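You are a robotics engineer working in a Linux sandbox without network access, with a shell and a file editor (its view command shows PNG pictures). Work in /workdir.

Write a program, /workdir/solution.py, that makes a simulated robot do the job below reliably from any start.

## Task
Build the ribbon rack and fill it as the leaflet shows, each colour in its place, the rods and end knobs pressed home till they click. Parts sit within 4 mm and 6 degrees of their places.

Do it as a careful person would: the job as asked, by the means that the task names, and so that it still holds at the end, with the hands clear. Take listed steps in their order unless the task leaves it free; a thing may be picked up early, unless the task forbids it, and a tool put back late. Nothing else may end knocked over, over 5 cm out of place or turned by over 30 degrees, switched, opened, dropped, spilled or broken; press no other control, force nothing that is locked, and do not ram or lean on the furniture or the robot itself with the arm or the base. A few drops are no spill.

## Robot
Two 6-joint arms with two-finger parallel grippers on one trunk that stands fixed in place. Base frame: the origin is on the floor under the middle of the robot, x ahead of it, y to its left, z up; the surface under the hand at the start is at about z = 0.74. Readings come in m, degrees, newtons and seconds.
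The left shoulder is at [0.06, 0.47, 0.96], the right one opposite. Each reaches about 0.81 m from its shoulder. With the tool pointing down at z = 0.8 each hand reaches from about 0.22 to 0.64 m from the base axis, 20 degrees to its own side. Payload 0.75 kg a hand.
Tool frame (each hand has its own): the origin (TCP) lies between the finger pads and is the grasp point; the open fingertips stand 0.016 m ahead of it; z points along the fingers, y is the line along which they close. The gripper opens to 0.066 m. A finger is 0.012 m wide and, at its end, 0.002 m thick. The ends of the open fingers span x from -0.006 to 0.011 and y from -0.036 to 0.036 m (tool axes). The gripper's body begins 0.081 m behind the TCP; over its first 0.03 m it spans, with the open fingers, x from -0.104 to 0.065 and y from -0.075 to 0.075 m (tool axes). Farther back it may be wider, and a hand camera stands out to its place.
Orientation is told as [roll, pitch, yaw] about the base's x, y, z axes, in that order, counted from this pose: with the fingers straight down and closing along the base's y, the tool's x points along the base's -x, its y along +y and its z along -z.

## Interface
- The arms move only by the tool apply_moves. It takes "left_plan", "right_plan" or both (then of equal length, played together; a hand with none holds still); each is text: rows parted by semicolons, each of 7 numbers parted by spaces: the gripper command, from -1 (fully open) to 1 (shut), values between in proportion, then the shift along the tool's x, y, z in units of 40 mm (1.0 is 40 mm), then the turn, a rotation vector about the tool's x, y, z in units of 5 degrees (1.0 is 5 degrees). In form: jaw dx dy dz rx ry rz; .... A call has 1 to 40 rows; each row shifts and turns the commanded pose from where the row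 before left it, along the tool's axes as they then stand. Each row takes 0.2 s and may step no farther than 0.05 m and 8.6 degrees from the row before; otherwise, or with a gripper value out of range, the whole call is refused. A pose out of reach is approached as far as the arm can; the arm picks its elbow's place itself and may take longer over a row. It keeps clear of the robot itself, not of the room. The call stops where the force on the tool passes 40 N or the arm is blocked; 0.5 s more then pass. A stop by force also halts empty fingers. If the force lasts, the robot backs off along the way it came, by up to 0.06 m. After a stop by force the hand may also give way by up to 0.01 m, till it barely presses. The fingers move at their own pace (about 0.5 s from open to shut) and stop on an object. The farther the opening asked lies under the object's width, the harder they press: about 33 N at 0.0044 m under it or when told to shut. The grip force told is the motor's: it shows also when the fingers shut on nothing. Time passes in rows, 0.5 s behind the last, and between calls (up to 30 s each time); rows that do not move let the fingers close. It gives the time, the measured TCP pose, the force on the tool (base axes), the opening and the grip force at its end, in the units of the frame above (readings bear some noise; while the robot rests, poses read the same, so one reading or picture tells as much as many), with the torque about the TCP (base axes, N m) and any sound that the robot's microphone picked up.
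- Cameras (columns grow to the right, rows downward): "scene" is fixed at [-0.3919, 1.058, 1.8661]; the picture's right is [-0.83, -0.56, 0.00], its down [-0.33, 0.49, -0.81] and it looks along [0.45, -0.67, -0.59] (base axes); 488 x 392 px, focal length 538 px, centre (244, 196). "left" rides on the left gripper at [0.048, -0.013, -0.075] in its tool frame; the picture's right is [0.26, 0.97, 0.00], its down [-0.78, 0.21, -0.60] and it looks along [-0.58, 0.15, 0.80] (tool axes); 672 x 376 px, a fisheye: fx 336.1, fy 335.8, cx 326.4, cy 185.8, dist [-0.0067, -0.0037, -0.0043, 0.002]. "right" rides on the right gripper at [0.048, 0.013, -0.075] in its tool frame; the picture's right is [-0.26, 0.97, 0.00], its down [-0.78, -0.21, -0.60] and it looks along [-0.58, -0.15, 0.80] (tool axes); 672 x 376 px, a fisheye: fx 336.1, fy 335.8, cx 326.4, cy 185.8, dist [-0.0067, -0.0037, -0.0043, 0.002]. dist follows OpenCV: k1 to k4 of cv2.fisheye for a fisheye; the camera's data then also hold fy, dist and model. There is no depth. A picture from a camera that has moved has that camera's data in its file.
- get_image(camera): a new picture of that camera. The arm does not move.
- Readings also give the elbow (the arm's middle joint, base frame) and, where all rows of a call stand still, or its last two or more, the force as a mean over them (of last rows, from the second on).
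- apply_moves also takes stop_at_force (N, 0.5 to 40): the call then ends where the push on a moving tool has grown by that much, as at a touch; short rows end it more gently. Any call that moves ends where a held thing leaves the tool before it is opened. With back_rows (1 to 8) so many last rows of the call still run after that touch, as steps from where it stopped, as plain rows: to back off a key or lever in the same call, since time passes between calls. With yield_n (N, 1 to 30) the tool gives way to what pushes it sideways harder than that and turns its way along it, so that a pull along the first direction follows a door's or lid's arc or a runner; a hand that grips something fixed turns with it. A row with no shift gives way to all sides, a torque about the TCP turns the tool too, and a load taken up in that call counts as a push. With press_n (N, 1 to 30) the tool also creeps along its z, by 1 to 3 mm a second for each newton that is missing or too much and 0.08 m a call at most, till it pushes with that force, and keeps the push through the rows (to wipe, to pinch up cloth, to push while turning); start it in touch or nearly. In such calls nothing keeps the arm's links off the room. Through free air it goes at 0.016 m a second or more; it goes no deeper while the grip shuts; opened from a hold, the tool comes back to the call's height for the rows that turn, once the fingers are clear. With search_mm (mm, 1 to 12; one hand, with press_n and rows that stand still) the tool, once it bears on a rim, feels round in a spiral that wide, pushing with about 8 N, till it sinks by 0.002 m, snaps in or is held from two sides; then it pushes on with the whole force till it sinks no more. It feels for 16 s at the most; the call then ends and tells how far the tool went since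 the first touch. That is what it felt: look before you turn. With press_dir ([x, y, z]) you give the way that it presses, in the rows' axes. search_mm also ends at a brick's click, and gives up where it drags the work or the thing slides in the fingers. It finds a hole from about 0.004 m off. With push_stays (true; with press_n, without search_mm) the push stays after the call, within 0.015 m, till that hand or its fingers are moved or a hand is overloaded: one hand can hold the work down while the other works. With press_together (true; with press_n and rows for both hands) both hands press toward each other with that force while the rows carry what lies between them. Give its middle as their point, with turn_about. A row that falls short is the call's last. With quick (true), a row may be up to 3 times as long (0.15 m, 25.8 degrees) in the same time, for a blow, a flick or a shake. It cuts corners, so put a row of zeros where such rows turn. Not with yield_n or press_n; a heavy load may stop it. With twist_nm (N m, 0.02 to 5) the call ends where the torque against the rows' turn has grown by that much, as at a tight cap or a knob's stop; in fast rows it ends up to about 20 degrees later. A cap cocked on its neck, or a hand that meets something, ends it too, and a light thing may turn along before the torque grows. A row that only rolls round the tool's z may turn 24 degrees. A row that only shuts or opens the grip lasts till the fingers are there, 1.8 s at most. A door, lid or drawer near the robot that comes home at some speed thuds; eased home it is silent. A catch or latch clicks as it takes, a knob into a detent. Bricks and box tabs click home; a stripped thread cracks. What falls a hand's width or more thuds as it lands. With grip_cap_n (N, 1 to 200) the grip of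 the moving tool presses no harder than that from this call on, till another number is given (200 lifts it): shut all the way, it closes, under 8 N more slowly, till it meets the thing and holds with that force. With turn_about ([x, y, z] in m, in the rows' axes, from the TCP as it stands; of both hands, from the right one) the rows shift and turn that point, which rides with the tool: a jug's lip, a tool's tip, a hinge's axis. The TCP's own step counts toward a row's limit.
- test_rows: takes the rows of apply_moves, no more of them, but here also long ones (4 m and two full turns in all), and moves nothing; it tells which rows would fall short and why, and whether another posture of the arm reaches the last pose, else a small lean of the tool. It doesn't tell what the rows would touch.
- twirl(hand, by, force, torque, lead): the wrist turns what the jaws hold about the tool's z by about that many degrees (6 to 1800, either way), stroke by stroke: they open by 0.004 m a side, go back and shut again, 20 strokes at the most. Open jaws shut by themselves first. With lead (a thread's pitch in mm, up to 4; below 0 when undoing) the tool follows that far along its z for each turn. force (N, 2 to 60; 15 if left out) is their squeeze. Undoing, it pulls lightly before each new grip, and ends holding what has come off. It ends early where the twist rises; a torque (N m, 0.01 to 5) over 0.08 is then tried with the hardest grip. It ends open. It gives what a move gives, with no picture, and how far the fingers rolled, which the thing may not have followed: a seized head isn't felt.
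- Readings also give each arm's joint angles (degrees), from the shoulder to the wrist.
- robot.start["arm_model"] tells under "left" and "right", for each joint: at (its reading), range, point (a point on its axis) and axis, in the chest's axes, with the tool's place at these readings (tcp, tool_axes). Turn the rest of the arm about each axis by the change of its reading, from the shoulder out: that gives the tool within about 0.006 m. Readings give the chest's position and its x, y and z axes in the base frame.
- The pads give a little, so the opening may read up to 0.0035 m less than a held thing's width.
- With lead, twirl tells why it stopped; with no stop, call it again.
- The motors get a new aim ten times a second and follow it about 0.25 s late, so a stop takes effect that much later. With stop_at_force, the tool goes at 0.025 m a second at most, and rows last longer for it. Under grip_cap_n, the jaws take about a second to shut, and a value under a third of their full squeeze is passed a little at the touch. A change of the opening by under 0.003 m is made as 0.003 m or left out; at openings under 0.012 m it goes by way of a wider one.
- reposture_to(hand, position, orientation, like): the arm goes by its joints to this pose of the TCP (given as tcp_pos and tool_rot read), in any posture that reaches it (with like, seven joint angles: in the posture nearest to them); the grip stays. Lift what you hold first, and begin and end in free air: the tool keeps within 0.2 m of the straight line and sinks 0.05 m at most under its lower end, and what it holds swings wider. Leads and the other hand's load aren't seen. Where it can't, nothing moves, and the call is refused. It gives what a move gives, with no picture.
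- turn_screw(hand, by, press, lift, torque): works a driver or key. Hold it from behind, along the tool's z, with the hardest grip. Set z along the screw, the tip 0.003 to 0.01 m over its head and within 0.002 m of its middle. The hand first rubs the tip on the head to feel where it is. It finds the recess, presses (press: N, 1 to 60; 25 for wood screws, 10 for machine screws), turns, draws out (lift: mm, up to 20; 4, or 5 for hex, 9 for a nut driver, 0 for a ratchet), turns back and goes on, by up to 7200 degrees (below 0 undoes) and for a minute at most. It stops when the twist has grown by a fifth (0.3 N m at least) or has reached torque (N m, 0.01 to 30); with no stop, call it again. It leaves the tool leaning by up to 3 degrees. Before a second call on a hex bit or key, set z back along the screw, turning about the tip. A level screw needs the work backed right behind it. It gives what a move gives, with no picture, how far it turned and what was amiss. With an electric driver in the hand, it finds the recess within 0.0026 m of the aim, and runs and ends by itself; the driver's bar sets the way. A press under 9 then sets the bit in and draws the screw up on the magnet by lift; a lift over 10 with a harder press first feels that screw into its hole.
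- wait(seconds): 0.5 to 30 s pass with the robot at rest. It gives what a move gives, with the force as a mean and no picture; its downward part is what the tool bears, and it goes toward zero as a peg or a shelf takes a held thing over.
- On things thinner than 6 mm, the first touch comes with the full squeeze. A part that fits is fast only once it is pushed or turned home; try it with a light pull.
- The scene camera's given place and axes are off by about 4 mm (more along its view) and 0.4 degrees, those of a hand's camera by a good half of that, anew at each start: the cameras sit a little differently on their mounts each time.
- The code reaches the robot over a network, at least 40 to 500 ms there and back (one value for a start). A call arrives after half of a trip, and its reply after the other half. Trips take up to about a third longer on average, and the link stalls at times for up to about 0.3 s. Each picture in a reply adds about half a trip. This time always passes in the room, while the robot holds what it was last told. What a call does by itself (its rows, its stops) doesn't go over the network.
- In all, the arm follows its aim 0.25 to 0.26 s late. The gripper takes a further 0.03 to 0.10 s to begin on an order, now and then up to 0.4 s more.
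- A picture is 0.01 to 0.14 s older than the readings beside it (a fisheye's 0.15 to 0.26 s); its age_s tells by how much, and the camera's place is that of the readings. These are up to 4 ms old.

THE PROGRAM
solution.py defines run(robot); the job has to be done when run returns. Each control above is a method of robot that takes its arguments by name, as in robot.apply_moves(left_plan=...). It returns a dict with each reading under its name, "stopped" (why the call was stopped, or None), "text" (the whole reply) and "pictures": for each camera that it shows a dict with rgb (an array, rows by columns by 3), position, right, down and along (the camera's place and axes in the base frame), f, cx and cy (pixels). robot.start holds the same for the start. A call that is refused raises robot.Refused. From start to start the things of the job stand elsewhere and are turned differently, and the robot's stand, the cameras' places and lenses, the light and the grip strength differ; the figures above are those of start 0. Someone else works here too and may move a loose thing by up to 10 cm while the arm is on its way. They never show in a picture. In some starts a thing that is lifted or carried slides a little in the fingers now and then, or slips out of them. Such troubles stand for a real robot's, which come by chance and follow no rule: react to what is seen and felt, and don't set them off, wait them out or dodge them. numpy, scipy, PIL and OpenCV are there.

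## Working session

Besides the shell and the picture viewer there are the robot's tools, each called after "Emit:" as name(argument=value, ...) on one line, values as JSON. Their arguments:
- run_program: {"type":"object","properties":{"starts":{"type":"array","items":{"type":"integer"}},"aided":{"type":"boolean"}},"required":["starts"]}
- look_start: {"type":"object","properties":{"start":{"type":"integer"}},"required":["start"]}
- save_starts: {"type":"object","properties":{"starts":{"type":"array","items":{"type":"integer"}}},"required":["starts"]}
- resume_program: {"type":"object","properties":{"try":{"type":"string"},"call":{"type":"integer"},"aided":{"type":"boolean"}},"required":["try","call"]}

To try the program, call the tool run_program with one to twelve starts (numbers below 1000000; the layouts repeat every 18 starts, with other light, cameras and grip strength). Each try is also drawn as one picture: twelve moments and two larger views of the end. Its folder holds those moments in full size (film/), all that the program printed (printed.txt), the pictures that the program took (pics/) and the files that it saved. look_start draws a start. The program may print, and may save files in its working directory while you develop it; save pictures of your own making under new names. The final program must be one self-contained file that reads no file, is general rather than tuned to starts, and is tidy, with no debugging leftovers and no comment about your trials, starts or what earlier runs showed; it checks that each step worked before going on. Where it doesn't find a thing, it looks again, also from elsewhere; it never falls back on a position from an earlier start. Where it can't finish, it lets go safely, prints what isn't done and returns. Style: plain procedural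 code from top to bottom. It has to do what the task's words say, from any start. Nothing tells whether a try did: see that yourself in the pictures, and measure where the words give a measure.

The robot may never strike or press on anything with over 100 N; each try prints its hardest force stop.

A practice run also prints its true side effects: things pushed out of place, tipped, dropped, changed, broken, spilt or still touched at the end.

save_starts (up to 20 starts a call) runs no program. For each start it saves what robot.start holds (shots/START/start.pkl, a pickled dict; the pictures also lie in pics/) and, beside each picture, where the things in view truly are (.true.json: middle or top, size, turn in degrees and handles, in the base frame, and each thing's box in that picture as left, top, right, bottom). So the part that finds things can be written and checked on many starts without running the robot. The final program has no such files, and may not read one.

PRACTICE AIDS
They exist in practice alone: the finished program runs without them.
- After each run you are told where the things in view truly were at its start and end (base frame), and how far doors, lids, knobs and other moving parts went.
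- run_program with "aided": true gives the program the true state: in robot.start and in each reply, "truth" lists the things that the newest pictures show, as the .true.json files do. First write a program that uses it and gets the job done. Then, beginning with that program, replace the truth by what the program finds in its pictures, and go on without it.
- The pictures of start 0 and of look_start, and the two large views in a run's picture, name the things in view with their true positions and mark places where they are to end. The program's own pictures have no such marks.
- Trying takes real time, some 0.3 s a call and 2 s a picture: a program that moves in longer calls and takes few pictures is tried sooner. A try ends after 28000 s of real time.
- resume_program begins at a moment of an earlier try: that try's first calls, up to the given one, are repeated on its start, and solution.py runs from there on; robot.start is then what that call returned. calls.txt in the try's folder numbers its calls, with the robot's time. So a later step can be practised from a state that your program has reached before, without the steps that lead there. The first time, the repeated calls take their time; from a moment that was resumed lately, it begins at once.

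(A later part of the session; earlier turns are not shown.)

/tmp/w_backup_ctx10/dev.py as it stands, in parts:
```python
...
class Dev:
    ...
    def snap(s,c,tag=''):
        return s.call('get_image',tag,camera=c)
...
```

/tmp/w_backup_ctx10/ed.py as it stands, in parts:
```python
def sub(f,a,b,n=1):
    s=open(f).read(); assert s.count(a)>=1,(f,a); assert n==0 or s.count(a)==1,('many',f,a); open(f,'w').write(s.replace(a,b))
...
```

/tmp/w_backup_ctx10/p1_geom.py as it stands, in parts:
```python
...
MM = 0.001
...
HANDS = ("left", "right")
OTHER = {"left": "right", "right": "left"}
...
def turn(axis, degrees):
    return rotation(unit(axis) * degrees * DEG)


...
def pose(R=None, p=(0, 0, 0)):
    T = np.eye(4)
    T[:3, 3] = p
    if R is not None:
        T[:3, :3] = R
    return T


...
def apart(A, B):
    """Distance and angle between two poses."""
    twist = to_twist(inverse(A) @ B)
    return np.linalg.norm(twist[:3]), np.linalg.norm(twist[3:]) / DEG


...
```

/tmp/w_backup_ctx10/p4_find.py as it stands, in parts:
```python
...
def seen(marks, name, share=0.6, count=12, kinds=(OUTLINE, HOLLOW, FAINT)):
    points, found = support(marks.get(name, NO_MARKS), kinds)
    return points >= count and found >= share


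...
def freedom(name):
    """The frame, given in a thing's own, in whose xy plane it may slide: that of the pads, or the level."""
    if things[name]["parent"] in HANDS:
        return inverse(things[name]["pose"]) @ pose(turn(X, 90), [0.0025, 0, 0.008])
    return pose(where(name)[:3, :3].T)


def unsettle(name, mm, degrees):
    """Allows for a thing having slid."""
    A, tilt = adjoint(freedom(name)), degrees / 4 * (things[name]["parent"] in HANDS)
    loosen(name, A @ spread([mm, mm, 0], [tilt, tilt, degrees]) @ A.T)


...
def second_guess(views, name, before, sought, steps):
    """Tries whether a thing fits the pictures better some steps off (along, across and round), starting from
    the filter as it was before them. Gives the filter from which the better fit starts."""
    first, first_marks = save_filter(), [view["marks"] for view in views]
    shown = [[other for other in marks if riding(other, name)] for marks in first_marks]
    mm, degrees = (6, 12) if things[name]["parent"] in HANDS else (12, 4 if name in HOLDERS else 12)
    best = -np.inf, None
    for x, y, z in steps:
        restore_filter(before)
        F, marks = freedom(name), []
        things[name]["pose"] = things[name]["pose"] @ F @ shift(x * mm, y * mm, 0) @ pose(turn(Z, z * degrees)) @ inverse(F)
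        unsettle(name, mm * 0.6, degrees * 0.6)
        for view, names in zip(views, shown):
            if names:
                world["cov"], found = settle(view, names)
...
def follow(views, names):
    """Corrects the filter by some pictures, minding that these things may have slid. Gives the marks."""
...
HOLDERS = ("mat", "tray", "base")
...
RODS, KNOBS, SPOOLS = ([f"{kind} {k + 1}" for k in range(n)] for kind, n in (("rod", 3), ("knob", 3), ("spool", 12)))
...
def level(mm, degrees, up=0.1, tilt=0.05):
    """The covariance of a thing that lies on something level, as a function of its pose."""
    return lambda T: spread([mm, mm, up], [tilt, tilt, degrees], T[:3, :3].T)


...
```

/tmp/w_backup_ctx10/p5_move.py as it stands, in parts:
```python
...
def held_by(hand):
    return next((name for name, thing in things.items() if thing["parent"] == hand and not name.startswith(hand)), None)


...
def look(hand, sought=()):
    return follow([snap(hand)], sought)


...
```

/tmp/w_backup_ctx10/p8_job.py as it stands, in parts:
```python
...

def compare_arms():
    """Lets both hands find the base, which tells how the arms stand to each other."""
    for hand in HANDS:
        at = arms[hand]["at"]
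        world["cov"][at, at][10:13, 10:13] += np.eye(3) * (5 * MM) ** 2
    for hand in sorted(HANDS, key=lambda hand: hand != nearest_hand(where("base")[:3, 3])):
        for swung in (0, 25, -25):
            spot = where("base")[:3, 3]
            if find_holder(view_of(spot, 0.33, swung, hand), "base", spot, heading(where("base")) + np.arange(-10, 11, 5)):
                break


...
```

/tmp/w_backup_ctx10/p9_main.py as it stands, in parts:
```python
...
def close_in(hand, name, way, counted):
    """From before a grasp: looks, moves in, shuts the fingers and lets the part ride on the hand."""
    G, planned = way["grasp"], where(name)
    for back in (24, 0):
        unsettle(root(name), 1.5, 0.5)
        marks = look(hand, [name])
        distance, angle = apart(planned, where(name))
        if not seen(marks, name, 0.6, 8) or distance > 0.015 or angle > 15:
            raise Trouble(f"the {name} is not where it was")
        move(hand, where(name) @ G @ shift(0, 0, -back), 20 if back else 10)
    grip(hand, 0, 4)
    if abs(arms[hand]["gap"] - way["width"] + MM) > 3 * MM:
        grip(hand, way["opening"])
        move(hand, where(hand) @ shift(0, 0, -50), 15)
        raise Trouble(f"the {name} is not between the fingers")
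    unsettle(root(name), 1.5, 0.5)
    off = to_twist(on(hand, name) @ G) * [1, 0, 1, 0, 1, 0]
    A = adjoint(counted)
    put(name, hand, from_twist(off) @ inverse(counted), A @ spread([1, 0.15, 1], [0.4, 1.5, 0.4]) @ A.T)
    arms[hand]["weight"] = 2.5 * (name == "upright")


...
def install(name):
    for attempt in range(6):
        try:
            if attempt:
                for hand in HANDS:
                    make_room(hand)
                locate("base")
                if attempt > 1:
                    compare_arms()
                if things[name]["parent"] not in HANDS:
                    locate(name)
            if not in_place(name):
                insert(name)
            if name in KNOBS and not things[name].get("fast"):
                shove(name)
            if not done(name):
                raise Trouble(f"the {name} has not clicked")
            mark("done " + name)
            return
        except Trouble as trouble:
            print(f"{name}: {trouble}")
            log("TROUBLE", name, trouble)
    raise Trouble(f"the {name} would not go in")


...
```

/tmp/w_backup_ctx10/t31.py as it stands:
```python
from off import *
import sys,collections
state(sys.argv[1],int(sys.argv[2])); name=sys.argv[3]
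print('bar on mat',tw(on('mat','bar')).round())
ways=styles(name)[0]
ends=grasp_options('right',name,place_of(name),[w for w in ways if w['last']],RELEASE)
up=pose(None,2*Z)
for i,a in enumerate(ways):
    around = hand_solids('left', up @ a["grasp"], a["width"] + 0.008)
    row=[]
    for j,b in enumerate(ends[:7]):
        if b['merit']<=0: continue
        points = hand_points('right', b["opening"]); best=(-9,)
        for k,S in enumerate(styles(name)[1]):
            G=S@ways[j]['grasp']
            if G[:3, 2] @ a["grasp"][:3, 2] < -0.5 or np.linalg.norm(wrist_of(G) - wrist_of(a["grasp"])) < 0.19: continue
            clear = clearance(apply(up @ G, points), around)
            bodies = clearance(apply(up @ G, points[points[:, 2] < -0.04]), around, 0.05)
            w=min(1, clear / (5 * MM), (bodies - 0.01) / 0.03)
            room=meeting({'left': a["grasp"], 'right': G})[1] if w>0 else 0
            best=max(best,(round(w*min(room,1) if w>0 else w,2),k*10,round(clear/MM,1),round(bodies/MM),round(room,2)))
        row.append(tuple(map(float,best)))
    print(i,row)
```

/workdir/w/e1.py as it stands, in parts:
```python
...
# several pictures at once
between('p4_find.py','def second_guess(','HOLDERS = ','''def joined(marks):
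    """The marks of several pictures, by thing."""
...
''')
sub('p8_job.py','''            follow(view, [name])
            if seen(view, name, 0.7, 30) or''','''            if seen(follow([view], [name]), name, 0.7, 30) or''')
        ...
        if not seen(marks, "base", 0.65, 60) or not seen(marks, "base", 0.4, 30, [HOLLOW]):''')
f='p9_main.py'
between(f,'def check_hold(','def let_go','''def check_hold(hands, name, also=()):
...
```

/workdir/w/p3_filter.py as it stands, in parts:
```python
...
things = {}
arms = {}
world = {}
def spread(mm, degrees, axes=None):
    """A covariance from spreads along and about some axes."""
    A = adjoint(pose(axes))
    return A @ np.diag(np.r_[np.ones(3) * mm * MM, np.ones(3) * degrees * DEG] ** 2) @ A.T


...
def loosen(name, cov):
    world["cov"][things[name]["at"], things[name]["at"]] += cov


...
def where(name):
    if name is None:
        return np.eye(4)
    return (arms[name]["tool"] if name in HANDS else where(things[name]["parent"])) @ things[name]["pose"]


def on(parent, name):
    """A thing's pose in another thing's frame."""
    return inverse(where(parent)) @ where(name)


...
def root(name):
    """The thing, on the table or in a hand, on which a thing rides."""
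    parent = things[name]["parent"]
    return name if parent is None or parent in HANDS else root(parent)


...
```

```bash
cd /workdir/w; cat p7_grasp.py harness.py off.py build.py
```

```text
# ---------------------------------------------------------------- grasps
# A grasp is the tool's pose in a part's frame. A style is a grasp with the part's width there and a cost;
# it stands for all the grasps that the part's symmetries make of it.

ROLLS = [pose(turn(Y, angle)) for angle in range(0, 360, 10)]
RELEASE = 10 * MM      # by so much the fingers open to let go


def style(place, yaw, lean, depth, width, cost, side=np.eye(4), play=17, last=True):
    """place: the point between the pads, in mm; depth: how far that lies ahead of the TCP; last: the part may
    be put in its place by this grasp."""
    G = shift(*place) @ side @ tool_pose((0, 0, 0), yaw, lean) @ shift(-2.5, 0, -depth)
    return {"grasp": G, "width": width * MM, "opening": min(OPEN, (width + play) * MM), "cost": cost + depth / 80, "last": last}


def styles(name):
    """The ways to hold a part, those that put it in its place first, and its symmetries."""
    if name in SPOOLS:
        return ([style((0, 0, 0), 90, lean, depth, 55.4, abs(lean - 15) / 200)
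                 for lean, depth in ((0, 1), (12, 1), (22, 1), (22, 6), (45, 11), (60, 11))],
                ROLLS + [R @ pose(turn(X, 180)) for R in ROLLS])
    if name in KNOBS:
        return [style((0, -1, 0), yaw, lean, depth, 25.6, abs(lean - 35) / 300) for yaw in (90, -90)
                for lean, depth in ((0, 11), (20, 8), (20, 12), (35, 8), (35, 13), (50, 10), (50, 14))], ROLLS
    if name in RODS:
        end = ROD_ENDS[RODS.index(name)]
        return ([style((0, -18, 0), 90, lean, depth, 11.4, abs(35 - lean) / 200) for lean, depth in ((20, 8), (35, 9), (50, 11))]
                + [style((0, -4, 0), -90, lean, depth, 21.4, 0, last=False) for lean, depth in ((0, 5), (15, 5), (30, 7), (15, 10))]
                + [style((0, -s, 0), yaw, lean, depth, 11.4, abs(30 - lean) / 200, last=False) for s in (37, end - 37)
                   for yaw in (90, -90) for lean, depth in ((0, 11), (20, 11), (35, 6))]), ROLLS
    if name == "upright":
        return [style((12, 0, 85), 0, lean, 3, 18.8, abs(lean - 25) / 200, play=26)
                for lean in (0, 15, 25, 35, 45)], [np.eye(4)]
    return ([style((0, -56, 0), 90, lean, 8, 13.8, max(0, lean - 20) / 50) for lean in (0, 12, 24, 37)]
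            + [style((0, y, 0), 90, lean, 8, 13.8, 0, last=False) for y, leans in
               ((-56, (-15, 50)), (0, (0, 20, 40)), (56, (-45, -30, -15, 0, 15, 30))) for lean in leans]
            + [style((0, y, 0), yaw, lean, depth, 13.8, depth / 20 - 0.5, pose(turn(Y, 90)), play, False)
               for y in (-24, 24) for yaw in (90, -90) for lean in (0, 20, 40) for depth, play in ((11, 12), (14.5, 9))]
            ), [np.eye(4), pose(turn(Z, 180))]


def merit(hand, T, points, around):
    """From below 0 (not possible) to 1: how well a tool pose, and the way to it along the fingers, suits a hand."""
    eased = ease(hand, T)
    if eased > 0:
        eased = min(eased, ease(hand, T @ shift(0, 0, -50)) + 5)
    if eased <= 0:
        return -1
    clear = min(clearance(apply(T @ shift(0, 0, -back), points), around, 0.012) + back * 0.1 * MM for back in (0, 20, 45))
    roots = clearance(apply(T, points[points[:, 2] < -0.03]), around)
    return min(eased / 30, 1) ** 0.5 * np.clip(min((clear - 0.5 * MM) / (4 * MM), (roots - 4 * MM) / (12 * MM)), -1, 1)


def grasp_options(hand, name, T, ways, play=OPEN):
    """For each of some styles, with the part at T and the fingers open by no more than some play: its merit
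    and its best grasp."""
    before = {key: things[name][key] for key in ("parent", "pose")}
    things[name].update(parent=None, pose=T)
    around, beside = (obstacles(hand, family(OTHER[hand]) + but) for but in ([], [name]))
    things[name].update(before)
    options, symmetries = [], styles(name)[1]
    for way in ways:
        points, shut = (hand_points(hand, gap) for gap in (min(way["opening"], way["width"] + play), way["width"]))
        best = -1, way["grasp"]
        for G in sorted((S @ way["grasp"] for S in symmetries), key=lambda G: (T @ G)[2, 2]):
            most = np.exp(-way["cost"] - 0.4 * (1 + (T @ G)[2, 2]))
            if most > best[0] and (T @ G)[2, 2] < -0.2:
                worth = min(merit(hand, T @ G, points, around), clearance(apply(T @ G, shut), beside, 4 * MM) / (4 * MM) + 0.1)
                best = max(best, (most * worth, G), key=lambda option: option[0])
        options.append(dict(way, merit=best[0], grasp=best[1]))
    return options


def wrist_of(G):
    return G[:3, 3] - G[:3, 2] * HAND_LENGTH


def meeting(grasps):
    """The best pose in the air for a part that both hands hold by these grasps, and its merit."""
    across = unit(wrist_of(grasps["right"]) - wrist_of(grasps["left"]))
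    normal = unit(np.cross(grasps["left"][:3, 2] + grasps["right"][:3, 2], across))
    own = np.column_stack([np.cross(across, normal), across, normal])
    level = np.column_stack([-Z, -Y, np.cross(Z, Y)])
    poses = [pose(turn(Y, -ahead) @ turn(Z, yaw) @ turn(X, bank) @ level @ own.T, [x, 0, 0.99])
             for x in (0.33, 0.39) for ahead in (0, 25) for yaw in (-30, 0, 30) for bank in (-15, 15)]
    merits = [min(ease(hand, T @ G @ shift(0, 0, -back)) for hand, G in grasps.items() for back in (0, 70)) for T in poses]
    return poses[int(np.argmax(merits))], max(merits) / 30


def plan_passing(name, giver, starts, ends, least):
    """The best way, if better than least, to pass a part from one of some grasps to one of some others."""
    taker, up, best = OTHER[giver], pose(None, 2 * Z), (least, None)
    for a in sorted(starts, key=lambda way: -way["merit"]):
        around = hand_solids(giver, up @ a["grasp"], a["width"] + 0.008)
        for b in sorted(ends, key=lambda way: -way["merit"]):
            points = hand_points(taker, b["opening"])
            most = 0.6 * min(a["merit"], b["merit"]) + 0.05 * (a["merit"] + b["merit"])
            for G in (S @ b["grasp"] for S in styles(name)[1][::2 if name != "bar" else 1]):
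                if (most <= best[0] or min(a["merit"], b["merit"]) <= 0 or G[:3, 2] @ a["grasp"][:3, 2] < -0.5
                        or np.linalg.norm(wrist_of(G) - wrist_of(a["grasp"])) < 0.19):
                    continue
                clear = clearance(apply(up @ G, points), around)
                bodies = clearance(apply(up @ G, points[points[:, 2] < -0.04]), around, 0.05)
                worth = most * min(1, clear / (5 * MM), (bodies - 0.01) / 0.03)
                if worth > best[0]:
                    T, room = meeting({giver: a["grasp"], taker: G})
                    if worth * min(room, 1) > best[0]:
                        best = worth * min(room, 1), [(giver, a, a["grasp"], None), (taker, dict(b, grasp=G), b["grasp"], T)]
    return best


def plan_carry(name, goal, hands):
    """How to get a part to its goal in one of these hands: a list of steps, each a hand, a style with the
    grasp to take, the grasp as it is counted from then on, and the pose at which the part is passed over.
    Also gives whether these steps get that far; if not, they only change the hold on the part."""
    ways, holder = styles(name)[0], things[name]["parent"]
    ends = {hand: grasp_options(hand, name, goal, [way for way in ways if way["last"]], RELEASE) for hand in hands}
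    if holder in HANDS:
        gap = arms[holder]["gap"]
        held = {"grasp": on(name, holder), "width": gap, "opening": min(OPEN, gap + RELEASE), "cost": 0, "merit": 1}
        starts = {holder: [held], OTHER[holder]: []}
        direct = [(holder, held, grasp_options(holder, name, goal, [held])[0])] * (holder in hands)
    else:
        starts = {hand: grasp_options(hand, name, where(name), ways) for hand in HANDS}
        direct = [(hand, a, b) for hand in hands for a, b in zip(starts[hand], ends[hand])]
    best = max([(0.02, None)] + [(min(a["merit"], b["merit"]), [(hand, a, b["grasp"], None)]) for hand, a, b in direct],
               key=lambda plan: plan[0])
    for taker in hands if best[0] < 0.3 else ():
        best = max(best, plan_passing(name, OTHER[taker], starts[OTHER[taker]], ends[taker], best[0]), key=lambda plan: plan[0])
    if best[1]:
        return best[1], True
    if holder in HANDS:
        best = plan_passing(name, holder, [held], [dict(way, merit=np.exp(-way["cost"])) for way in ways], 0.02)
    else:
        best = max([best] + [(a["merit"], [(hand, a, a["grasp"], None)]) for hand in HANDS for a in starts[hand]],
                   key=lambda plan: plan[0])
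    if not best[1]:
        raise Trouble(f"there is no way to carry the {name}")
    return best[1], False


def plan_brace(spot, other_tool):
    """The left tool's pose on the upright at which its shut fingertips bear on the back, at or near a spot.
    other_tool: where the right hand will be."""
    U, points = where("upright"), hand_points("left", 0)
    around = obstacles("left", family("right") + ["upright"])
    other = hand_solids("right", other_tool, arms["right"]["gap"])
    plate, roots, best = things["upright"]["shape"]["solids"][0], points[points[:, 2] < -0.03], (0, None)
    for lower in (0, 0.02, 0.04, 0.06):
        for yaw in range(-135, -29, 15):
            for lean in (45, 55, 65, 75):
                T = tool_pose((0, 0, 0), yaw, lean)
                turned = apply(T, points)
                tip = turned[np.argmin(turned[:, 1] + 9 * (points[:, 2] < 0.01))]
                T = moved(T, np.array([spot[0], UPRIGHT_HALF * MM, spot[2] - lower]) - tip)
                most = np.exp(-abs(yaw + 90) / 300 - lower / 0.04)
                if most > best[0] and spot[2] - lower > 0.025:
                    worth = min(merit("left", U @ T, points, around), depths(plate, apply(T, roots)).min() / 0.02,
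                                (clearance(apply(U @ T, roots), other, 0.06) - 0.01) / 0.03)
                    best = max(best, (most * worth, T), key=lambda option: option[0])
    if best[1] is None:
        raise Trouble("the left hand cannot get behind the upright")
    return best[1]


# ---------------------------------------------------------------- dev harness
import pickle, time, traceback, base64, zlib
np.set_printoptions(precision=2, suppress=True, linewidth=200)
LOG, TXT = [], open('log.txt', 'w')
def log(*a): print(*a, file=TXT, flush=True)
def tw(T): return to_twist(T) * np.r_[[1e3] * 3, [1 / DEG] * 3]
def wtw(A, B):
    "B relative to A, in room axes"
    return np.r_[(B[:3, 3] - A[:3, 3]) * 1e3, rotation_vector(B[:3, :3] @ A[:3, :3].T) / DEG]
def sup(view): return ' '.join(f"{n.replace('finger','f').replace('spool ','s').replace(' ','').replace('left','').replace('right','')}:{c:.0f}/{s:.2f}" for n,m in view['marks'].items() for c,s in [support(m)] if 'finger' not in n or s<0.85)
def dump():
    return pickle.dumps(({n: {k: v for k, v in t.items() if k != 'shape'} | {'colour': t['shape'] and t['shape']['colour']} for n, t in things.items()}, arms, {k: v for k, v in world.items() if k not in ('robot', 'reply')}))
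def undump(b):
    T, A, W = pickle.loads(b)
    new = np.concatenate([np.r_[things[n]['at']] for n in T] + [np.r_[arms[h]['at']] for h in A]); old = np.concatenate([np.r_[t.pop('at')] for t in list(T.values()) + list(A.values())])
    C = np.zeros_like(world['cov']); C[np.ix_(new, new)] = W['cov'][np.ix_(old, old)]; W['cov'] = C
    for n, t in T.items():
        c = t.pop('colour'); things[n].update(t)
        if c: things[n]['shape']['colour'] = c
    for h in A: arms[h].update(A[h])
    world.update(W)
class Rec:
    def __init__(s, robot): s.robot = robot; s.start = robot.start; s.Refused = robot.Refused; s.n = CALL0; s.p = 0
    def __getattr__(s, name):
        def f(**kw):
            r = getattr(s.robot, name)(**kw); s.n += 1
            if name == 'get_image':
                p = dict(r['pictures'][kw['camera']]); cv2.imwrite(f'v{s.n:04d}.png', p.pop('rgb')[:, :, ::-1])
                LOG.append(dict(n=s.n, name=name, hand=kw['camera'], picture=p, truth=r.get('truth')))
            else:
                LOG.append(dict(n=s.n, name=name, kw=kw, reply={k: v for k, v in r.items() if k != 'pictures'}, aim={h: arms[h]['aim'] for h in HANDS}, ways={h: arms[h]['ways'] for h in HANDS}))
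                snd = [l for l in r['text'].split('\n') if 'sound' in l.lower() or 'hear' in l.lower()]
                snd += [l for l in r['text'].split('\n') if 'out of reach' in l]
                if snd or r['stopped']: log('  #%d' % s.n, 'STOP' if r['stopped'] else '', r['stopped'] or '', *snd)
            return r
        return f
CALL0 = 0
_make_view, _follow, _drive, _try_poses = make_view, follow, drive, try_poses
def make_view(hand, picture):
    v = _make_view(hand, picture); v['log'] = LOG[-1]; v['log']['state'] = zlib.compress(dump(), 1) if KEEP else None; return v
KEEP = True
def follow(views, names):
    r = _follow(views, names)
    for view in views: view['log']['marks'] = view['marks']; view['log']['names'] = list(names); log('  #%d' % view['log']['n'], view['hand'][0], 'see', sup(view))
    return r
def try_poses(view, name, candidates, cov):
    r = _try_poses(view, name, candidates, cov); view['log']['marks'] = view['marks']; log('  #%d' % view['log']['n'], view['hand'][0], 'see try', name, len(candidates), tw(where(name)).round(), sup(view)); return r
def drive(paths, *a, **k):
    _drive(paths, *a, **k); r = world['reply']
    for h, p in paths.items():
        log('  #%d' % world['robot'].n, h[0], 't%.0f' % r['clock'], 'n%d' % len(p), 'at', (where(h)[:3, 3] * 1e3).round(0), 'err', wtw(p[-1], where(h)).round(1) if p else '', 'F', r[h + '_wrist_force'], 'gap %.1f' % (r[h + '_finger_gap'] * 1e3), 'g', r[h + '_grip_force'])
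def mark(tag):
    n = world['robot'].n; log('==', tag, 'call', n); open(f'state{n}.pkl', 'wb').write(dump())
def run(robot):
    t = time.time(); robot = Rec(robot)
    try:
        start_arms(robot); add_parts()
        if STATE: undump(zlib.decompress(base64.b64decode(STATE))); take_reply(robot.start)
        main()
    except Exception:
        log(traceback.format_exc()); print(traceback.format_exc()[-600:])
    finally:
        mark('end'); pickle.dump(LOG, open('log.pkl', 'wb')); print('calls', robot.n, 'real %.0f' % (time.time() - t))
import sys,pickle,time,os; os.environ['OPENBLAS_NUM_THREADS']='1'; sys.path.insert(0,'/workdir/w')
from mont import mont
import glob
exec(compile(''.join(open(f).read() for f in sorted(glob.glob('/workdir/w/p[1-9]_*.py'))),'core','exec'))
np.set_printoptions(precision=2,suppress=True,linewidth=170)
def overlay(view,sc=2,text=''):
    im=cv2.resize(np.clip(view['image'][:,:,::-1],0,255).astype(np.uint8),None,fx=sc,fy=sc,interpolation=cv2.INTER_CUBIC)
    for m in view['marks'].values():
        for u0,u1,k,g in m:
            cv2.circle(im,(int((u0+.5)*sc*8-4),int((u1+.5)*sc*8-4)),9,((0,255,0) if k!=1 else (255,255,0)) if g else ((0,0,255) if k!=1 else (255,0,255)),-1,cv2.LINE_AA,3)
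    im=cv2.rotate(im,cv2.ROTATE_180); cv2.putText(im,text,(5,18),0,0.6,(0,255,255),1); return im
def sup(view): return ' '.join(f"{n.replace('finger','f').replace('spool ','s').replace(' ','')}:{c:.0f}/{s:.2f}" for n,m in view['marks'].items() for c,s in [support(m)])
class Geo:
    """collects edge residuals and solves for offsets of faces"""
    def __init__(s): s.rows=[]; s.cols={}
    def add(s,v,width=6):
        names=[n for n in v['marks'] if seen(v,n)]
        if not names: return
        e=visible_edges(v,names); eye=v['hand']+' eye'
        off,sc=edge_candidates(v,e,names,np.full(len(e['kind']),float(width)))
        sl=edge_slopes(v,e,[on(eye,n) for n in names])[1][:,:3]*MM
        for i in range(len(sc)):
            n=names[e['thing'][i]]
            if 'finger' in n or sc[i,0]<0.3 or sc[i,1]>0.7*sc[i,0]: continue
            E=things[n]['shape']['edges']; p=e['local'][i]; d=np.linalg.norm(E[:,:3]-p,axis=1); k=d.argmin(); p=p/MM; kind=n.split()[0]; row={}
            def radial():
                if kind=='bar': c=np.array([0,np.sign(p[1])*50,p[2]])
                elif kind=='upright': c=min([np.array([x,p[1],z]) for x,z in ROD_HOLES],key=lambda c:np.linalg.norm(c-p))
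                elif kind=='base': c=np.array([BAR_X,BAR_Y+np.sign(p[1]-BAR_Y)*BAR_LEGS,0])
                else: c=np.array([0,p[1],0])
                return c,unit(p-c),np.linalg.norm(p-c)
            if d[k]<1e-7: faces=[E[k,6:9],E[k,9:12]]
            else: faces=[None]
            for j,f in enumerate(faces):
                c,u,r=radial()
                if f is None or (j==1 and abs(abs(f@u)-1)<1e-4 and r<30 and (kind in('rod','knob','spool') or r<6)):
                    row[kind,'r',round(r,1)]=sl[i]@u
                    if kind in('upright','base'):
                        for a in ((0,2) if kind=='upright' else (0,1)): row[kind,'hole%.0f,%.0f'%(c[0],c[1]),'xyz'[a]]=sl[i][a]
                else:
                    g=f*np.sign(f[abs(f).argmax()]); row[kind,str(g.round(1)+0),round(g@p,1)]=sl[i]@g
            s.rows.append((row,off[i,0]))
    def solve(s,only=None):
        keys=sorted({k for r,_ in s.rows for k in r},key=str); ix={k:i for i,k in enumerate(keys)}
        A=np.zeros((len(s.rows),len(keys))); b=np.array([o for _,o in s.rows])
        for i,(r,_) in enumerate(s.rows):
            for k,x in r.items(): A[i,ix[k]]=x
        x=np.zeros(len(keys))
        for c in (5,3,2,1,.6,.6):
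            w=1/(1+((b-A@x)/c)**2)**2; H=A.T@(A*w[:,None])+np.eye(len(keys))*0.3; x=np.linalg.solve(H,A.T@(w*b))
        sd=np.sqrt(np.diag(np.linalg.inv(H))); last=None
        for k,d,e in zip(keys,x,sd):
            if e<0.6 and (not only or k[0] in only):
                if k[0]!=last: print('\n'+k[0],end=': '); last=k[0]
                print(k[1],k[2],'%+.2f'%d,end=' | ')
        print()
import zlib,types
def undump(b):
    T, A, W = pickle.loads(b)
    new = np.concatenate([np.r_[things[n]['at']] for n in T] + [np.r_[arms[h]['at']] for h in A]); old = np.concatenate([np.r_[t.pop('at')] for t in list(T.values()) + list(A.values())])
    C = np.zeros_like(world['cov']); C[np.ix_(new, new)] = W['cov'][np.ix_(old, old)]; W['cov'] = C
    for n, t in T.items():
        c = t.pop('colour'); things[n].update(t)
        if c and things[n]['shape']: things[n]['shape']['colour'] = c
    for h in A: arms[h].update(A[h])
    world.update(W)
def log(*a): print(*a)
def mark(t): pass
def state(rn,n):
    run=glob.glob(f'/workdir/runs/{rn}*')[0]
    start_filter(pickle.load(open('/workdir/shots/7/start.pkl','rb'))); add_parts(); undump(open(f'{run}/state{n}.pkl','rb').read()); list_places()
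_logs={}
def runlog(rn):
    run=glob.glob(f'/workdir/runs/{rn}*')[0]
    if run not in _logs: _logs[run]={e['n']:e for e in pickle.load(open(run+'/log.pkl','rb'))}
    return run,_logs[run]
def load(rn,n):
    "the filter as it was at picture n of a run, and the view"
    run,L=runlog(rn); e=L[n]
    start_filter(pickle.load(open('/workdir/shots/7/start.pkl','rb'))); add_parts(); undump(zlib.decompress(e['state']))
    p=dict(e['picture']); p['rgb']=cv2.imread(f'{run}/v{n:04d}.png')[:,:,::-1]
    return make_view(e['hand'],p)
def tw(T): return to_twist(T) * np.r_[[1e3] * 3, [1 / DEG] * 3]
"""build.py EXP [RUN CALL]: dev build of solution.py"""
import sys,glob,base64,zlib
s=''.join(open(f).read() for f in sorted(glob.glob('/workdir/w/p[1-9]_*.py')))+open('/workdir/w/harness.py').read()
st='None'
if len(sys.argv)>2:
    run=glob.glob(f'/workdir/runs/{sys.argv[2]}*')[0]
    st=repr(base64.b64encode(zlib.compress(open(f'{run}/state{sys.argv[3]}.pkl','rb').read())))+f'\nCALL0 = {sys.argv[3]}'
s+=f'STATE = {st}\n'+open(f'/workdir/w/{sys.argv[1]}.py').read()
compile(s,'s','exec'); open('/workdir/solution.py','w').write(s)
```

```bash
cd /workdir/w; cat p2_shapes.py; cat t30.py t31.py t32.py
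```

```text
# ---------------------------------------------------------------- shapes (given in mm)
# The rack's frame lies in the middle of the base's top: x along the slot toward the upright's tall end,
# y along the rods toward the upright. Every part has these axes when it is in its place.

OUTLINE, CREASE, HOLLOW = 0, 1, 2      # an edge shows only against the background, always, or as a dark hole's rim
FAINT = 3                              # an outline in front of something of the same colour


def edge_points(points, along, face_a, face_b, kind, spacing):
    count = len(points)
    index = np.arange(count) - count // 2
    rank = np.where(index == 0, 16, np.minimum(index & -index, 16))
    columns = [points * MM] + [np.broadcast_to(v, (count, 3)) for v in (along, face_a, face_b)]
    return np.column_stack(columns + [np.full(count, kind), rank * spacing * MM, np.zeros(count)])


def straight_edge(a, b, face_a, face_b, kind, margin=2.0):
    length = np.linalg.norm(np.subtract(b, a))
    steps = np.arange(margin, length - margin + 0.01, 1.5)
    steps += (length - margin - steps[-1]) / 2
    along = unit(np.subtract(b, a))
    return edge_points(a + steps[:, None] * along, along, face_a, face_b, kind, 1.5)


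def round_edge(centre, face, radius, kind):
    count = 16 if radius < 6 else 32 if radius < 15 else 96
    angles = np.arange(count)[:, None] * 2 * np.pi / count
    across = unit(np.cross(face, [0.3, 0.5, 0.8]))
    out = across * np.cos(angles) + np.cross(face, across) * np.sin(angles)
    wall = -out if kind == HOLLOW else out
    return edge_points(centre + radius * out, np.cross(face, out), face, wall, kind, 2 * np.pi * radius / count)


def prism(outline, axis, low, high, kinds=(OUTLINE, CREASE, OUTLINE), margin=2.0):
    """A convex outline drawn out along an axis. kinds: those of the low, high and side edges, or None."""
    outline = np.array(outline, float)
    runs = np.roll(outline, -1, 0) - outline
    normals = np.insert([unit([v, -u]) for u, v in runs], axis, 0, axis=1)
    up = np.eye(3)[axis]
    lows, highs = np.insert(outline, axis, low, axis=1), np.insert(outline, axis, high, axis=1)
    edges = []
    for i, normal in enumerate(normals):
        j = (i + 1) % len(normals)
        for kind, a, b, face in zip(kinds, (lows[i], highs[i], lows[j]), (lows[j], highs[j], highs[j]),
                                    (-up, up, normals[j])):
            if kind is not None:
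                edges.append(straight_edge(a, b, normal, face, kind, margin))
    corners = np.vstack([lows, highs]) * MM
    planes = np.vstack([normals, -up, up])
    return {"corners": corners, "planes": planes, "offsets": (corners @ planes.T).max(0), "edges": edges}


def block(xs, ys, zs, kinds=(None, None, None), margin=2.0):
    return prism([(xs[0], ys[0]), (xs[1], ys[0]), (xs[1], ys[1]), (xs[0], ys[1])], 2, *zs, kinds, margin)


def drum(centre, axis, low, high, radius, rims=(None, None), sides=True):
    """A cylinder. rims: the kinds of its low and high rims, or None."""
    centre = np.array(centre, float)
    ends = [centre + axis * low, centre + axis * high]
    edges = [round_edge(end, face, radius, kind) for end, face, kind in zip(ends, (-axis, axis), rims)
             if kind is not None]
    corners = np.vstack([round_edge(end, axis, radius, CREASE)[::1 if radius < 6 else 2 if radius < 15 else 4, :3]
                         for end in ends])
    return {"corners": corners, "start": ends[0] * MM, "axis": axis, "length": (high - low) * MM,
            "radius": radius * MM, "sides": sides, "edges": edges}


def hull(corners):
    """The convex body round some corners."""
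    corners = np.array(corners, float) * MM
    planes = np.unique(ConvexHull(corners).equations.round(6), axis=0)
    return {"corners": corners, "planes": planes[:, :3], "offsets": -planes[:, 3], "edges": []}


def shape(colour, solids, marks=(), rounding=0):
    """marks: edges that belong to no solid; rounding: the radius of the first solid's edges."""
    for solid in solids:
        solid["centre"] = (solid["corners"].min(0) + solid["corners"].max(0)) / 2
        solid["reach"] = np.linalg.norm(solid["corners"] - solid["centre"], axis=1).max() * 1.02
    for rows in solids[0]["edges"]:
        rows[:, 14] = rounding * MM
    edges = [rows for solid in solids for rows in solid["edges"]] + list(marks)
    return {"colour": colour, "solids": solids, "edges": np.vstack(edges + [np.zeros((0, 15))])}


SLOT_X, SLOT_Y, SLOT_HALF = 15.4, 74.75, 9.1
BASE_SIZE, FEET = (120, 110, 28), 2.5
BAR_X, BAR_Y, BAR_LEGS = -105.0, -9.9, 50.0
BAR_SHOULDER, BAR_FOOT = 21.0, 33.0
UPRIGHT_HALF, TENON = 8.85, 22.3
ROD_HOLES = [(-72.0, 42.0), (0.0, 76.9), (72.0, 111.7)]
ROD_ENDS = [111.0, 92.7, 74.3]
PEG, COLLAR, TIP = 12.0, 7.5, 9.8
SPOOL_WIDTH, SPOOL_RADIUS = 18.0, 28.0
KNOB_HALF, KNOB_RADIUS = 9.0, 12.95


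def base_shape():
    x, y, height = BASE_SIZE
    rim = np.array([(-45.9, 64.7, 0), (74.0, 64.7, 0), (74.0, 84.6, 0), (-45.9, 84.6, 0)])
    marks = [straight_edge(rim[i], rim[(i + 1) % 4], Z, wall, HOLLOW) for i, wall in enumerate((Y, -X, -Y, X))]
    marks += [round_edge([BAR_X, BAR_Y + s * BAR_LEGS, -0.5], Z, 3.2, HOLLOW) for s in (-1, 1)]
    return shape("beech", [block((-x, x), (-y, y), (FEET - height, 0), (OUTLINE, CREASE, None), 6)], marks)


def upright_shape():
    plate = prism([(-99.7, 0), (99.7, 0), (99.7, 141.2), (50.7, 141.2), (-99.7, 69.6)], 1, -UPRIGHT_HALF, UPRIGHT_HALF,
                  (CREASE, CREASE, OUTLINE))
    plate["edges"] = [rows[(rows[:, 2] > 0) | (abs(rows[:, 0]) > 61 * MM)] for rows in plate["edges"]]
    tenon = block((-59.8, 59.8), (-UPRIGHT_HALF, UPRIGHT_HALF), (-TENON, 0), (OUTLINE, None, OUTLINE))
    holes = [round_edge([x, -UPRIGHT_HALF, z], -Y, 5.0, HOLLOW) for x, z in ROD_HOLES]
    return shape("walnut", [plate, tenon], holes)


def rod_shape(end):
    return shape("beech", [drum((0, 0, 0), Y, 0, PEG, 5.0, (None, OUTLINE)),
                           drum((0, 0, 0), Y, -COLLAR, 0, 10.95, (CREASE, CREASE)),
                           drum((0, 0, 0), Y, TIP - end, -COLLAR, 6.0, (OUTLINE, None)),
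                           drum((0, 0, 0), Y, -end, TIP - end, 3.95, (CREASE, None))])


def knob_shape():
    return shape("walnut", [drum((0, 0, 0), Y, -KNOB_HALF, KNOB_HALF, KNOB_RADIUS, (OUTLINE, OUTLINE))],
                 [round_edge([0, KNOB_HALF, 0], Y, 4.15, HOLLOW)], 2.1)


def spool_shape(colour):
    half = SPOOL_WIDTH / 2
    return shape(colour, [drum((0, 0, 0), Y, -half, half, SPOOL_RADIUS, (CREASE, CREASE), False)],
                 [round_edge([0, s * half, 0], s * Y, 7.9, HOLLOW) for s in (-1, 1)])


def bar_shape():
    beam = block((-6.9, 6.9), (-63.8, 63.8), (-7.1, 7.1), (OUTLINE, OUTLINE, OUTLINE), 3)
    legs = [drum((0, s * BAR_LEGS, 0), Z, -BAR_SHOULDER, -7, 5.9, (OUTLINE, None)) for s in (-1, 1)]
    pegs = [drum((0, s * BAR_LEGS, 0), Z, 0.5 - BAR_FOOT, -BAR_SHOULDER, 2.9, (OUTLINE, None)) for s in (-1, 1)]
    return shape("walnut", [beam] + legs + pegs, rounding=2.8)


ROD_HOMES = [(119.7 - 52.1 * k, -66.3, 22.3) for k in range(3)]
KNOB_HOMES = [(-45.3, -75.9 - 55.2 * k, 19.4) for k in range(3)]
BAR_HOME = (-112.3, -121.3, 41.0)


def mat_shape():
    cradles = [block((x - 10.5, x + 10.5), (y - s - 3.5, y - s + 3.5), (6, 20))
               for (x, y, _), end in zip(ROD_HOMES, ROD_ENDS) for s in (17, end - 19)]
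    cradles += [block((x - 14, x + 14), (y - 7, y + 7), (6, 10)) for x, y, _ in KNOB_HOMES]
    return shape("felt", [block((-150, 150), (-221.5, 28.5), (0, 6), (None, OUTLINE, None), 4),
                          block((-56, 56), (-16, 16), (6, 24.5)), block((-127, -99), (-184, -58), (6, 18.5))] + cradles)


def tray_shape():
    rails = [block((x + s * 23 - 3.5, x + s * 23 + 3.5), (-112, 112), (6, 13)) for x in (-98, 0, 98) for s in (-1, 1)]
    return shape("plywood", [block((-150, 150), (-120, 120), (1.1, 6), (OUTLINE, OUTLINE, None), 4)] + rails)


def stand_shape():
    """The room that the leaflet's stand takes, from the middle between the mat and the tray."""
    return shape(None, [hull([(x, y, z) for x, z in ((165, 0), (400, 0), (400, 330), (350, 330)) for y in (-250, 250)])])


def slab_shape():
    """The slab on which the robot's arms stand."""
    return shape(None, [block((-250, 185), (-600, 600), (770, 831))])


FINGER_OUTLINE = [[(9.5, 0, 15.7), (-1.4, 0, 15.7), (-11.7, 2.9, -12), (-23.3, 6.1, -45)],
                  [(8.4, 2.4, 15.5), (13.1, 12.5, -8), (18.6, 24.1, -35)]]
FINGER_BODY = [[(9.5, 0, 15.7), (-1.4, 0, 15.7), (8.4, 2.4, 15.7), (-1, 2.4, 15.7), (13.1, 12.5, -8), (-10, 12.5, -8),
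                (19.5, 25, -37), (-21, 25, -37), (19.5, 5, -37), (-21, 5, -37)],
               [(x, y, z) for x, z in ((19.5, -37), (26.5, -43), (28, -52), (22, -85), (-25, -85), (-31, -50),
                                       (-21, -37)) for y in (5.5, 28)]]


def finger_shape(side, outlined):
    """A finger with its inner face at y = 0; outlined: with the edges that the hand's own camera sees."""
    mirror = np.array([1, side, 1])
    marks = []
    for line in FINGER_OUTLINE if outlined else []:
        line = np.array(line) * mirror
        for a, b in zip(line, line[1:]):
            out = np.cross(b - a, a - [48, 0, -75])
            out = unit(out) * np.sign(out @ (a - mirror * [5, 6, -10]))
            marks.append(straight_edge(a, b, out, out, CREASE))
    return shape("finger", [hull(np.array(corners) * mirror) for corners in FINGER_BODY], marks)


def hand_shape():
    return shape("finger", [block((-40, 30), (-75, 75), (-125, -81)), block((-110, -30), (-24, 24), (-135, -81)),
                            block((25, 65), (-25, 25), (-100, -72)), drum((0, 0, 0), Z, -230, -125, 36, sides=False)])
from off import *
import sys
state(sys.argv[1],int(sys.argv[2]))
print('base',tw(where('base')).round(1))
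for name in KNOBS:
    ways=styles(name)[0]
    ends=grasp_options('right',name,place_of(name),[w for w in ways if w['last']],RELEASE)
    print(name,'place',tw(place_of(name)).round(), 'ends',[round(w['merit'],2) for w in ends])
    if root(name)=='mat':
      for h in HANDS:
        print('  starts',h,[round(w['merit'],2) for w in grasp_options(h,name,where(name),ways)])
from off import *
import sys,collections
state(sys.argv[1],int(sys.argv[2])); name='knob 2'
fin=[(y,l,d) for y,l,d in ((-1,35,13),(-1,50,14),(-3,50,12),(-4,35,12),(-2,62,13),(-3,62,11),(-2,72,12))]
F=[style((0,y,0),90,l,d,25.6,0) for y,l,d in fin]
for k in KNOBS: print(k,[round(float(w['merit']),2) for w in grasp_options('right',k,place_of(k),F,RELEASE)])
giv=[(-1,0,11),(3,0,11),(4,0,13),(3,10,12),(-1,20,12),(3,20,12),(3,35,13),(4,-20,12)]
up=pose(None,2*Z)
print(fin)
for g in giv:
    a=style((0,g[0],0),-90,g[1],g[2],25.6,0) if g[1]>=0 else style((0,g[0],0),90,-g[1],g[2],25.6,0)
    around = hand_solids('left', up @ a["grasp"], a["width"] + 0.008)
    row=[]
    for b in F:
        points = hand_points('right', b["opening"]); best=(-9,)
        for k,S in enumerate(ROLLS):
            G=S@b['grasp']
            if G[:3, 2] @ a["grasp"][:3, 2] < -0.8 or np.linalg.norm(wrist_of(G) - wrist_of(a["grasp"])) < 0.19: continue
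            clear = clearance(apply(up @ G, points), around)
            bodies = clearance(apply(up @ G, points[points[:, 2] < -0.04]), around, 0.05)
            w=min(1, clear / (5 * MM), (bodies - 0.01) / 0.03)
            room=meeting({'left': a["grasp"], 'right': G})[1] if w>0 else 0
            best=max(best,(round(w*min(room,1) if w>0 else w,2),k*10))
        row.append('%5.2f@%3d'%best)
    print(g,*row)
# shares of the taker's looks at handovers, and the size of the correction
from off import *
import sys,re
for pat in sys.argv[1:]:
  for run in sorted(glob.glob(f'/workdir/runs/{pat}*')):
    rn=run.split('/')[-1]; _,L=runlog(rn); out=[]
    for n,e in L.items():
        if e['name']!='get_image' or not e.get('names'): continue
        name=e['names'][0]
        T,A,W=pickle.loads(zlib.decompress(e['state']))
        if T[name]['parent']==OTHER[e['hand']] and len(e['names'])==1:
            c,s=support(e['marks'].get(name,NO_MARKS)); out.append(f"{n}:{name.replace(' ','')}:{c:.0f}/{s:.2f}")
    print(rn,' '.join(out))
```

```bash
cd /workdir/w; cat ed.py; python3 - <<'EOF'
from ed import *
# A
sub('p8_job.py','''def compare_arms():
    """Lets both hands find the base, which tells how the arms stand to each other."""
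    for hand in HANDS:
        at = arms[hand]["at"]
        world["cov"][at, at][10:13, 10:13] += np.eye(3) * (5 * MM) ** 2
''','''def compare_arms(mm=0):
    """Lets both hands find the base, which tells how the arms stand to each other, be it some mm otherwise
    than reckoned."""
    for hand, name in (("left", "mat"), ("right", "tray")):
        at = arms[hand]["at"]
        world["cov"][at, at][10:13, 10:13] += np.eye(3) * (mm * MM) ** 2
        unsettle(name, mm, 0)
''')
sub('p9_main.py','''                    compare_arms()
''','''                    compare_arms(5)
''')
# B
sub('p4_find.py','''    """The frame, given in a thing's own, in whose xy plane it may slide: that of the pads, or the level."""
''','''    """The frame, given in a thing's own, in whose xy plane it may slide: that of the pads, the level or, for
    a hand, that of the other hand's picture."""
    if name in HANDS:
        return pose(on(name, OTHER[name] + " eye")[:3, :3])
''')
sub('p4_find.py','''    loosen(name, A @ spread([mm, mm, 0], [tilt, tilt, degrees]) @ A.T)''','''    loosen(name, A @ spread([mm, mm, mm * (name in HANDS)], [tilt, tilt, degrees]) @ A.T)''')
sub('p4_find.py','''    mm, degrees = (6, 12) if things[name]["parent"] in HANDS else (12, 4 if name in HOLDERS else 12)
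''','''    mm = 8 if name in HANDS else 6 if things[name]["parent"] in HANDS else 12
    degrees = 2 if name in HANDS else 4 if name in HOLDERS else 12
''')
sub('p9_main.py','''    G, planned = way["grasp"], where(name)
    for back in (24, 0):
        unsettle(root(name), 1.5, 0.5)
        marks = look(hand, [name])
        distance, angle = apart(planned, where(name))
        if not seen(marks, name, 0.6, 8) or distance > 0.015 or angle > 15:
''','''    G, planned, giver = way["grasp"], where(name), [OTHER[hand]] * (held_by(OTHER[hand]) == name)
    for back in (24, 0):
        for loose in giver + [root(name)]:
            unsettle(loose, 1.5, 0.5)
        view = snap(hand)
        marks = follow([view], giver + [name])
        if name in KNOBS and things[name]["parent"] is None:
            prefer_better(view, name, [where(name) @ pose(turn(X, 180))])
        distance, angle = apart(planned, where(name))
        if not seen(marks, name, 0.75 if giver else 0.6, 8) or distance > 0.02 or angle > 15:
''')
EOF
grep -n "def apart" -A8 p1_geom.py; cat t37.py | head -50
```

```text
def sub(f,a,b,n=1):
    s=open(f).read(); assert s.count(a)>=1,(f,a); assert n==0 or s.count(a)==1,('many',f,a); open(f,'w').write(s.replace(a,b))
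def between(f,a,b,new):
    s=open(f).read(); i=s.index(a); j=s.index(b,i) if b else len(s); open(f,'w').write(s[:i]+new+s[j:])
95:def apart(A, B):
96-    """Distance and angle between two poses."""
97-    twist = to_twist(inverse(A) @ B)
98-    return np.linalg.norm(twist[:3]), np.linalg.norm(twist[3:]) / DEG
99-
100-
101-def heading(T):
102-    return np.arctan2(T[1, 0], T[0, 0]) / DEG
103-
"""replay of the survey's pictures: t37.py CONDITION_MM INFLATE_MM RUN.."""
import sys,re
src=open('/workdir/w/off.py').read().replace("exec(compile(''.join(open(f).read() for f in sorted(glob.glob('/workdir/w/p[1-9]_*.py'))),'core','exec'))",
 "exec(compile(''.join(open(f).read() for f in sorted(glob.glob('/workdir/w/p[1-9]_*.py'))).replace('np.eye(3) * (9 * MM) ** 2','np.eye(3) * (%s * MM) ** 2').replace('np.eye(3) * (5 * MM) ** 2','np.eye(3) * (%s * MM) ** 2'),'core','exec'))"%(sys.argv[1],sys.argv[2]))
exec(src)
from lay import layout
class Done(Exception): pass
if os.environ.get('V'):
  _fit=fit
  def fit(v,sought=()):
    _fit(v,sought); print(' ',v['n'],v['hand'][0],sought,'base',tw(where('base'))[[0,1,5]].round(1),'mat',tw(where('mat'))[[0,1,5]].round(1),re.sub(r' ?(s\d+|\w+f-?1):\S+','',sup(v))[:150])
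for pat in sys.argv[3:]:
 for run in sorted(glob.glob(f'/workdir/runs/{pat}*')):
  rn=run.split('/')[-1]; _,L=runlog(rn); pics=[n for n,e in L.items() if e['name']=='get_image']
  st=pickle.load(open('/workdir/shots/7/start.pkl','rb')); start_filter(st); add_parts()
  for a in arms.values(): a['sighted']=False
  end=int(re.search(r'== surveyed call (\d+)',open(run+'/log.txt').read()).group(1))
  def nextview(hand=None):
      n=pics.pop(0); e=L[n]
      if hand and e['hand']!=hand: raise Done(f'branch at {n}')
      m=max(k for k in L if k<n and L[k]['name']=='apply_moves')
      for h in HANDS: note_pose(h,read_pose(L[m]['reply'],h)); note_gap(h,L[m]['reply'][h+'_finger_gap'])
      p=dict(e['picture']); p['rgb']=cv2.imread(f'{run}/v{n:04d}.png')[:,:,::-1]; v=make_view(e['hand'],p); v['n']=n
      if not arms[e['hand']]['sighted']: arms[e['hand']]['sighted']=find_eye(v)>0.9
      return v
  snap=nextview; travel=lambda *a,**k:None; view_of=lambda *a,**k:nextview()
  _locate=globals().get('_locate',locate)
  def locate(name):
      if name=='bar': raise Done('')
      _locate(name)
  try: survey()
  except (Done,Trouble) as d: out=[str(d)]
  while pics[0]<=end+5:
      v=nextview(); fit(v); out.append('/'.join('%.2f'%agreement(v['marks'],h)[1] if agreement(v['marks'],h)[1]<1 else '-' for h in HOLDERS))
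  T,sp=layout(int(rn.split('start')[1])%18); rel=(where('upright')[:2,3]-where('tray')[:2,3])*1e3; tr=(np.array(T['rack upright']['centre'][:2])-np.mean([o['centre'] for o in sp],0)[:2])*1e3
  print(rn[-3:],'len err %.1f'%(np.linalg.norm(rel)-np.linalg.norm(tr)),*out,flush=True)
```

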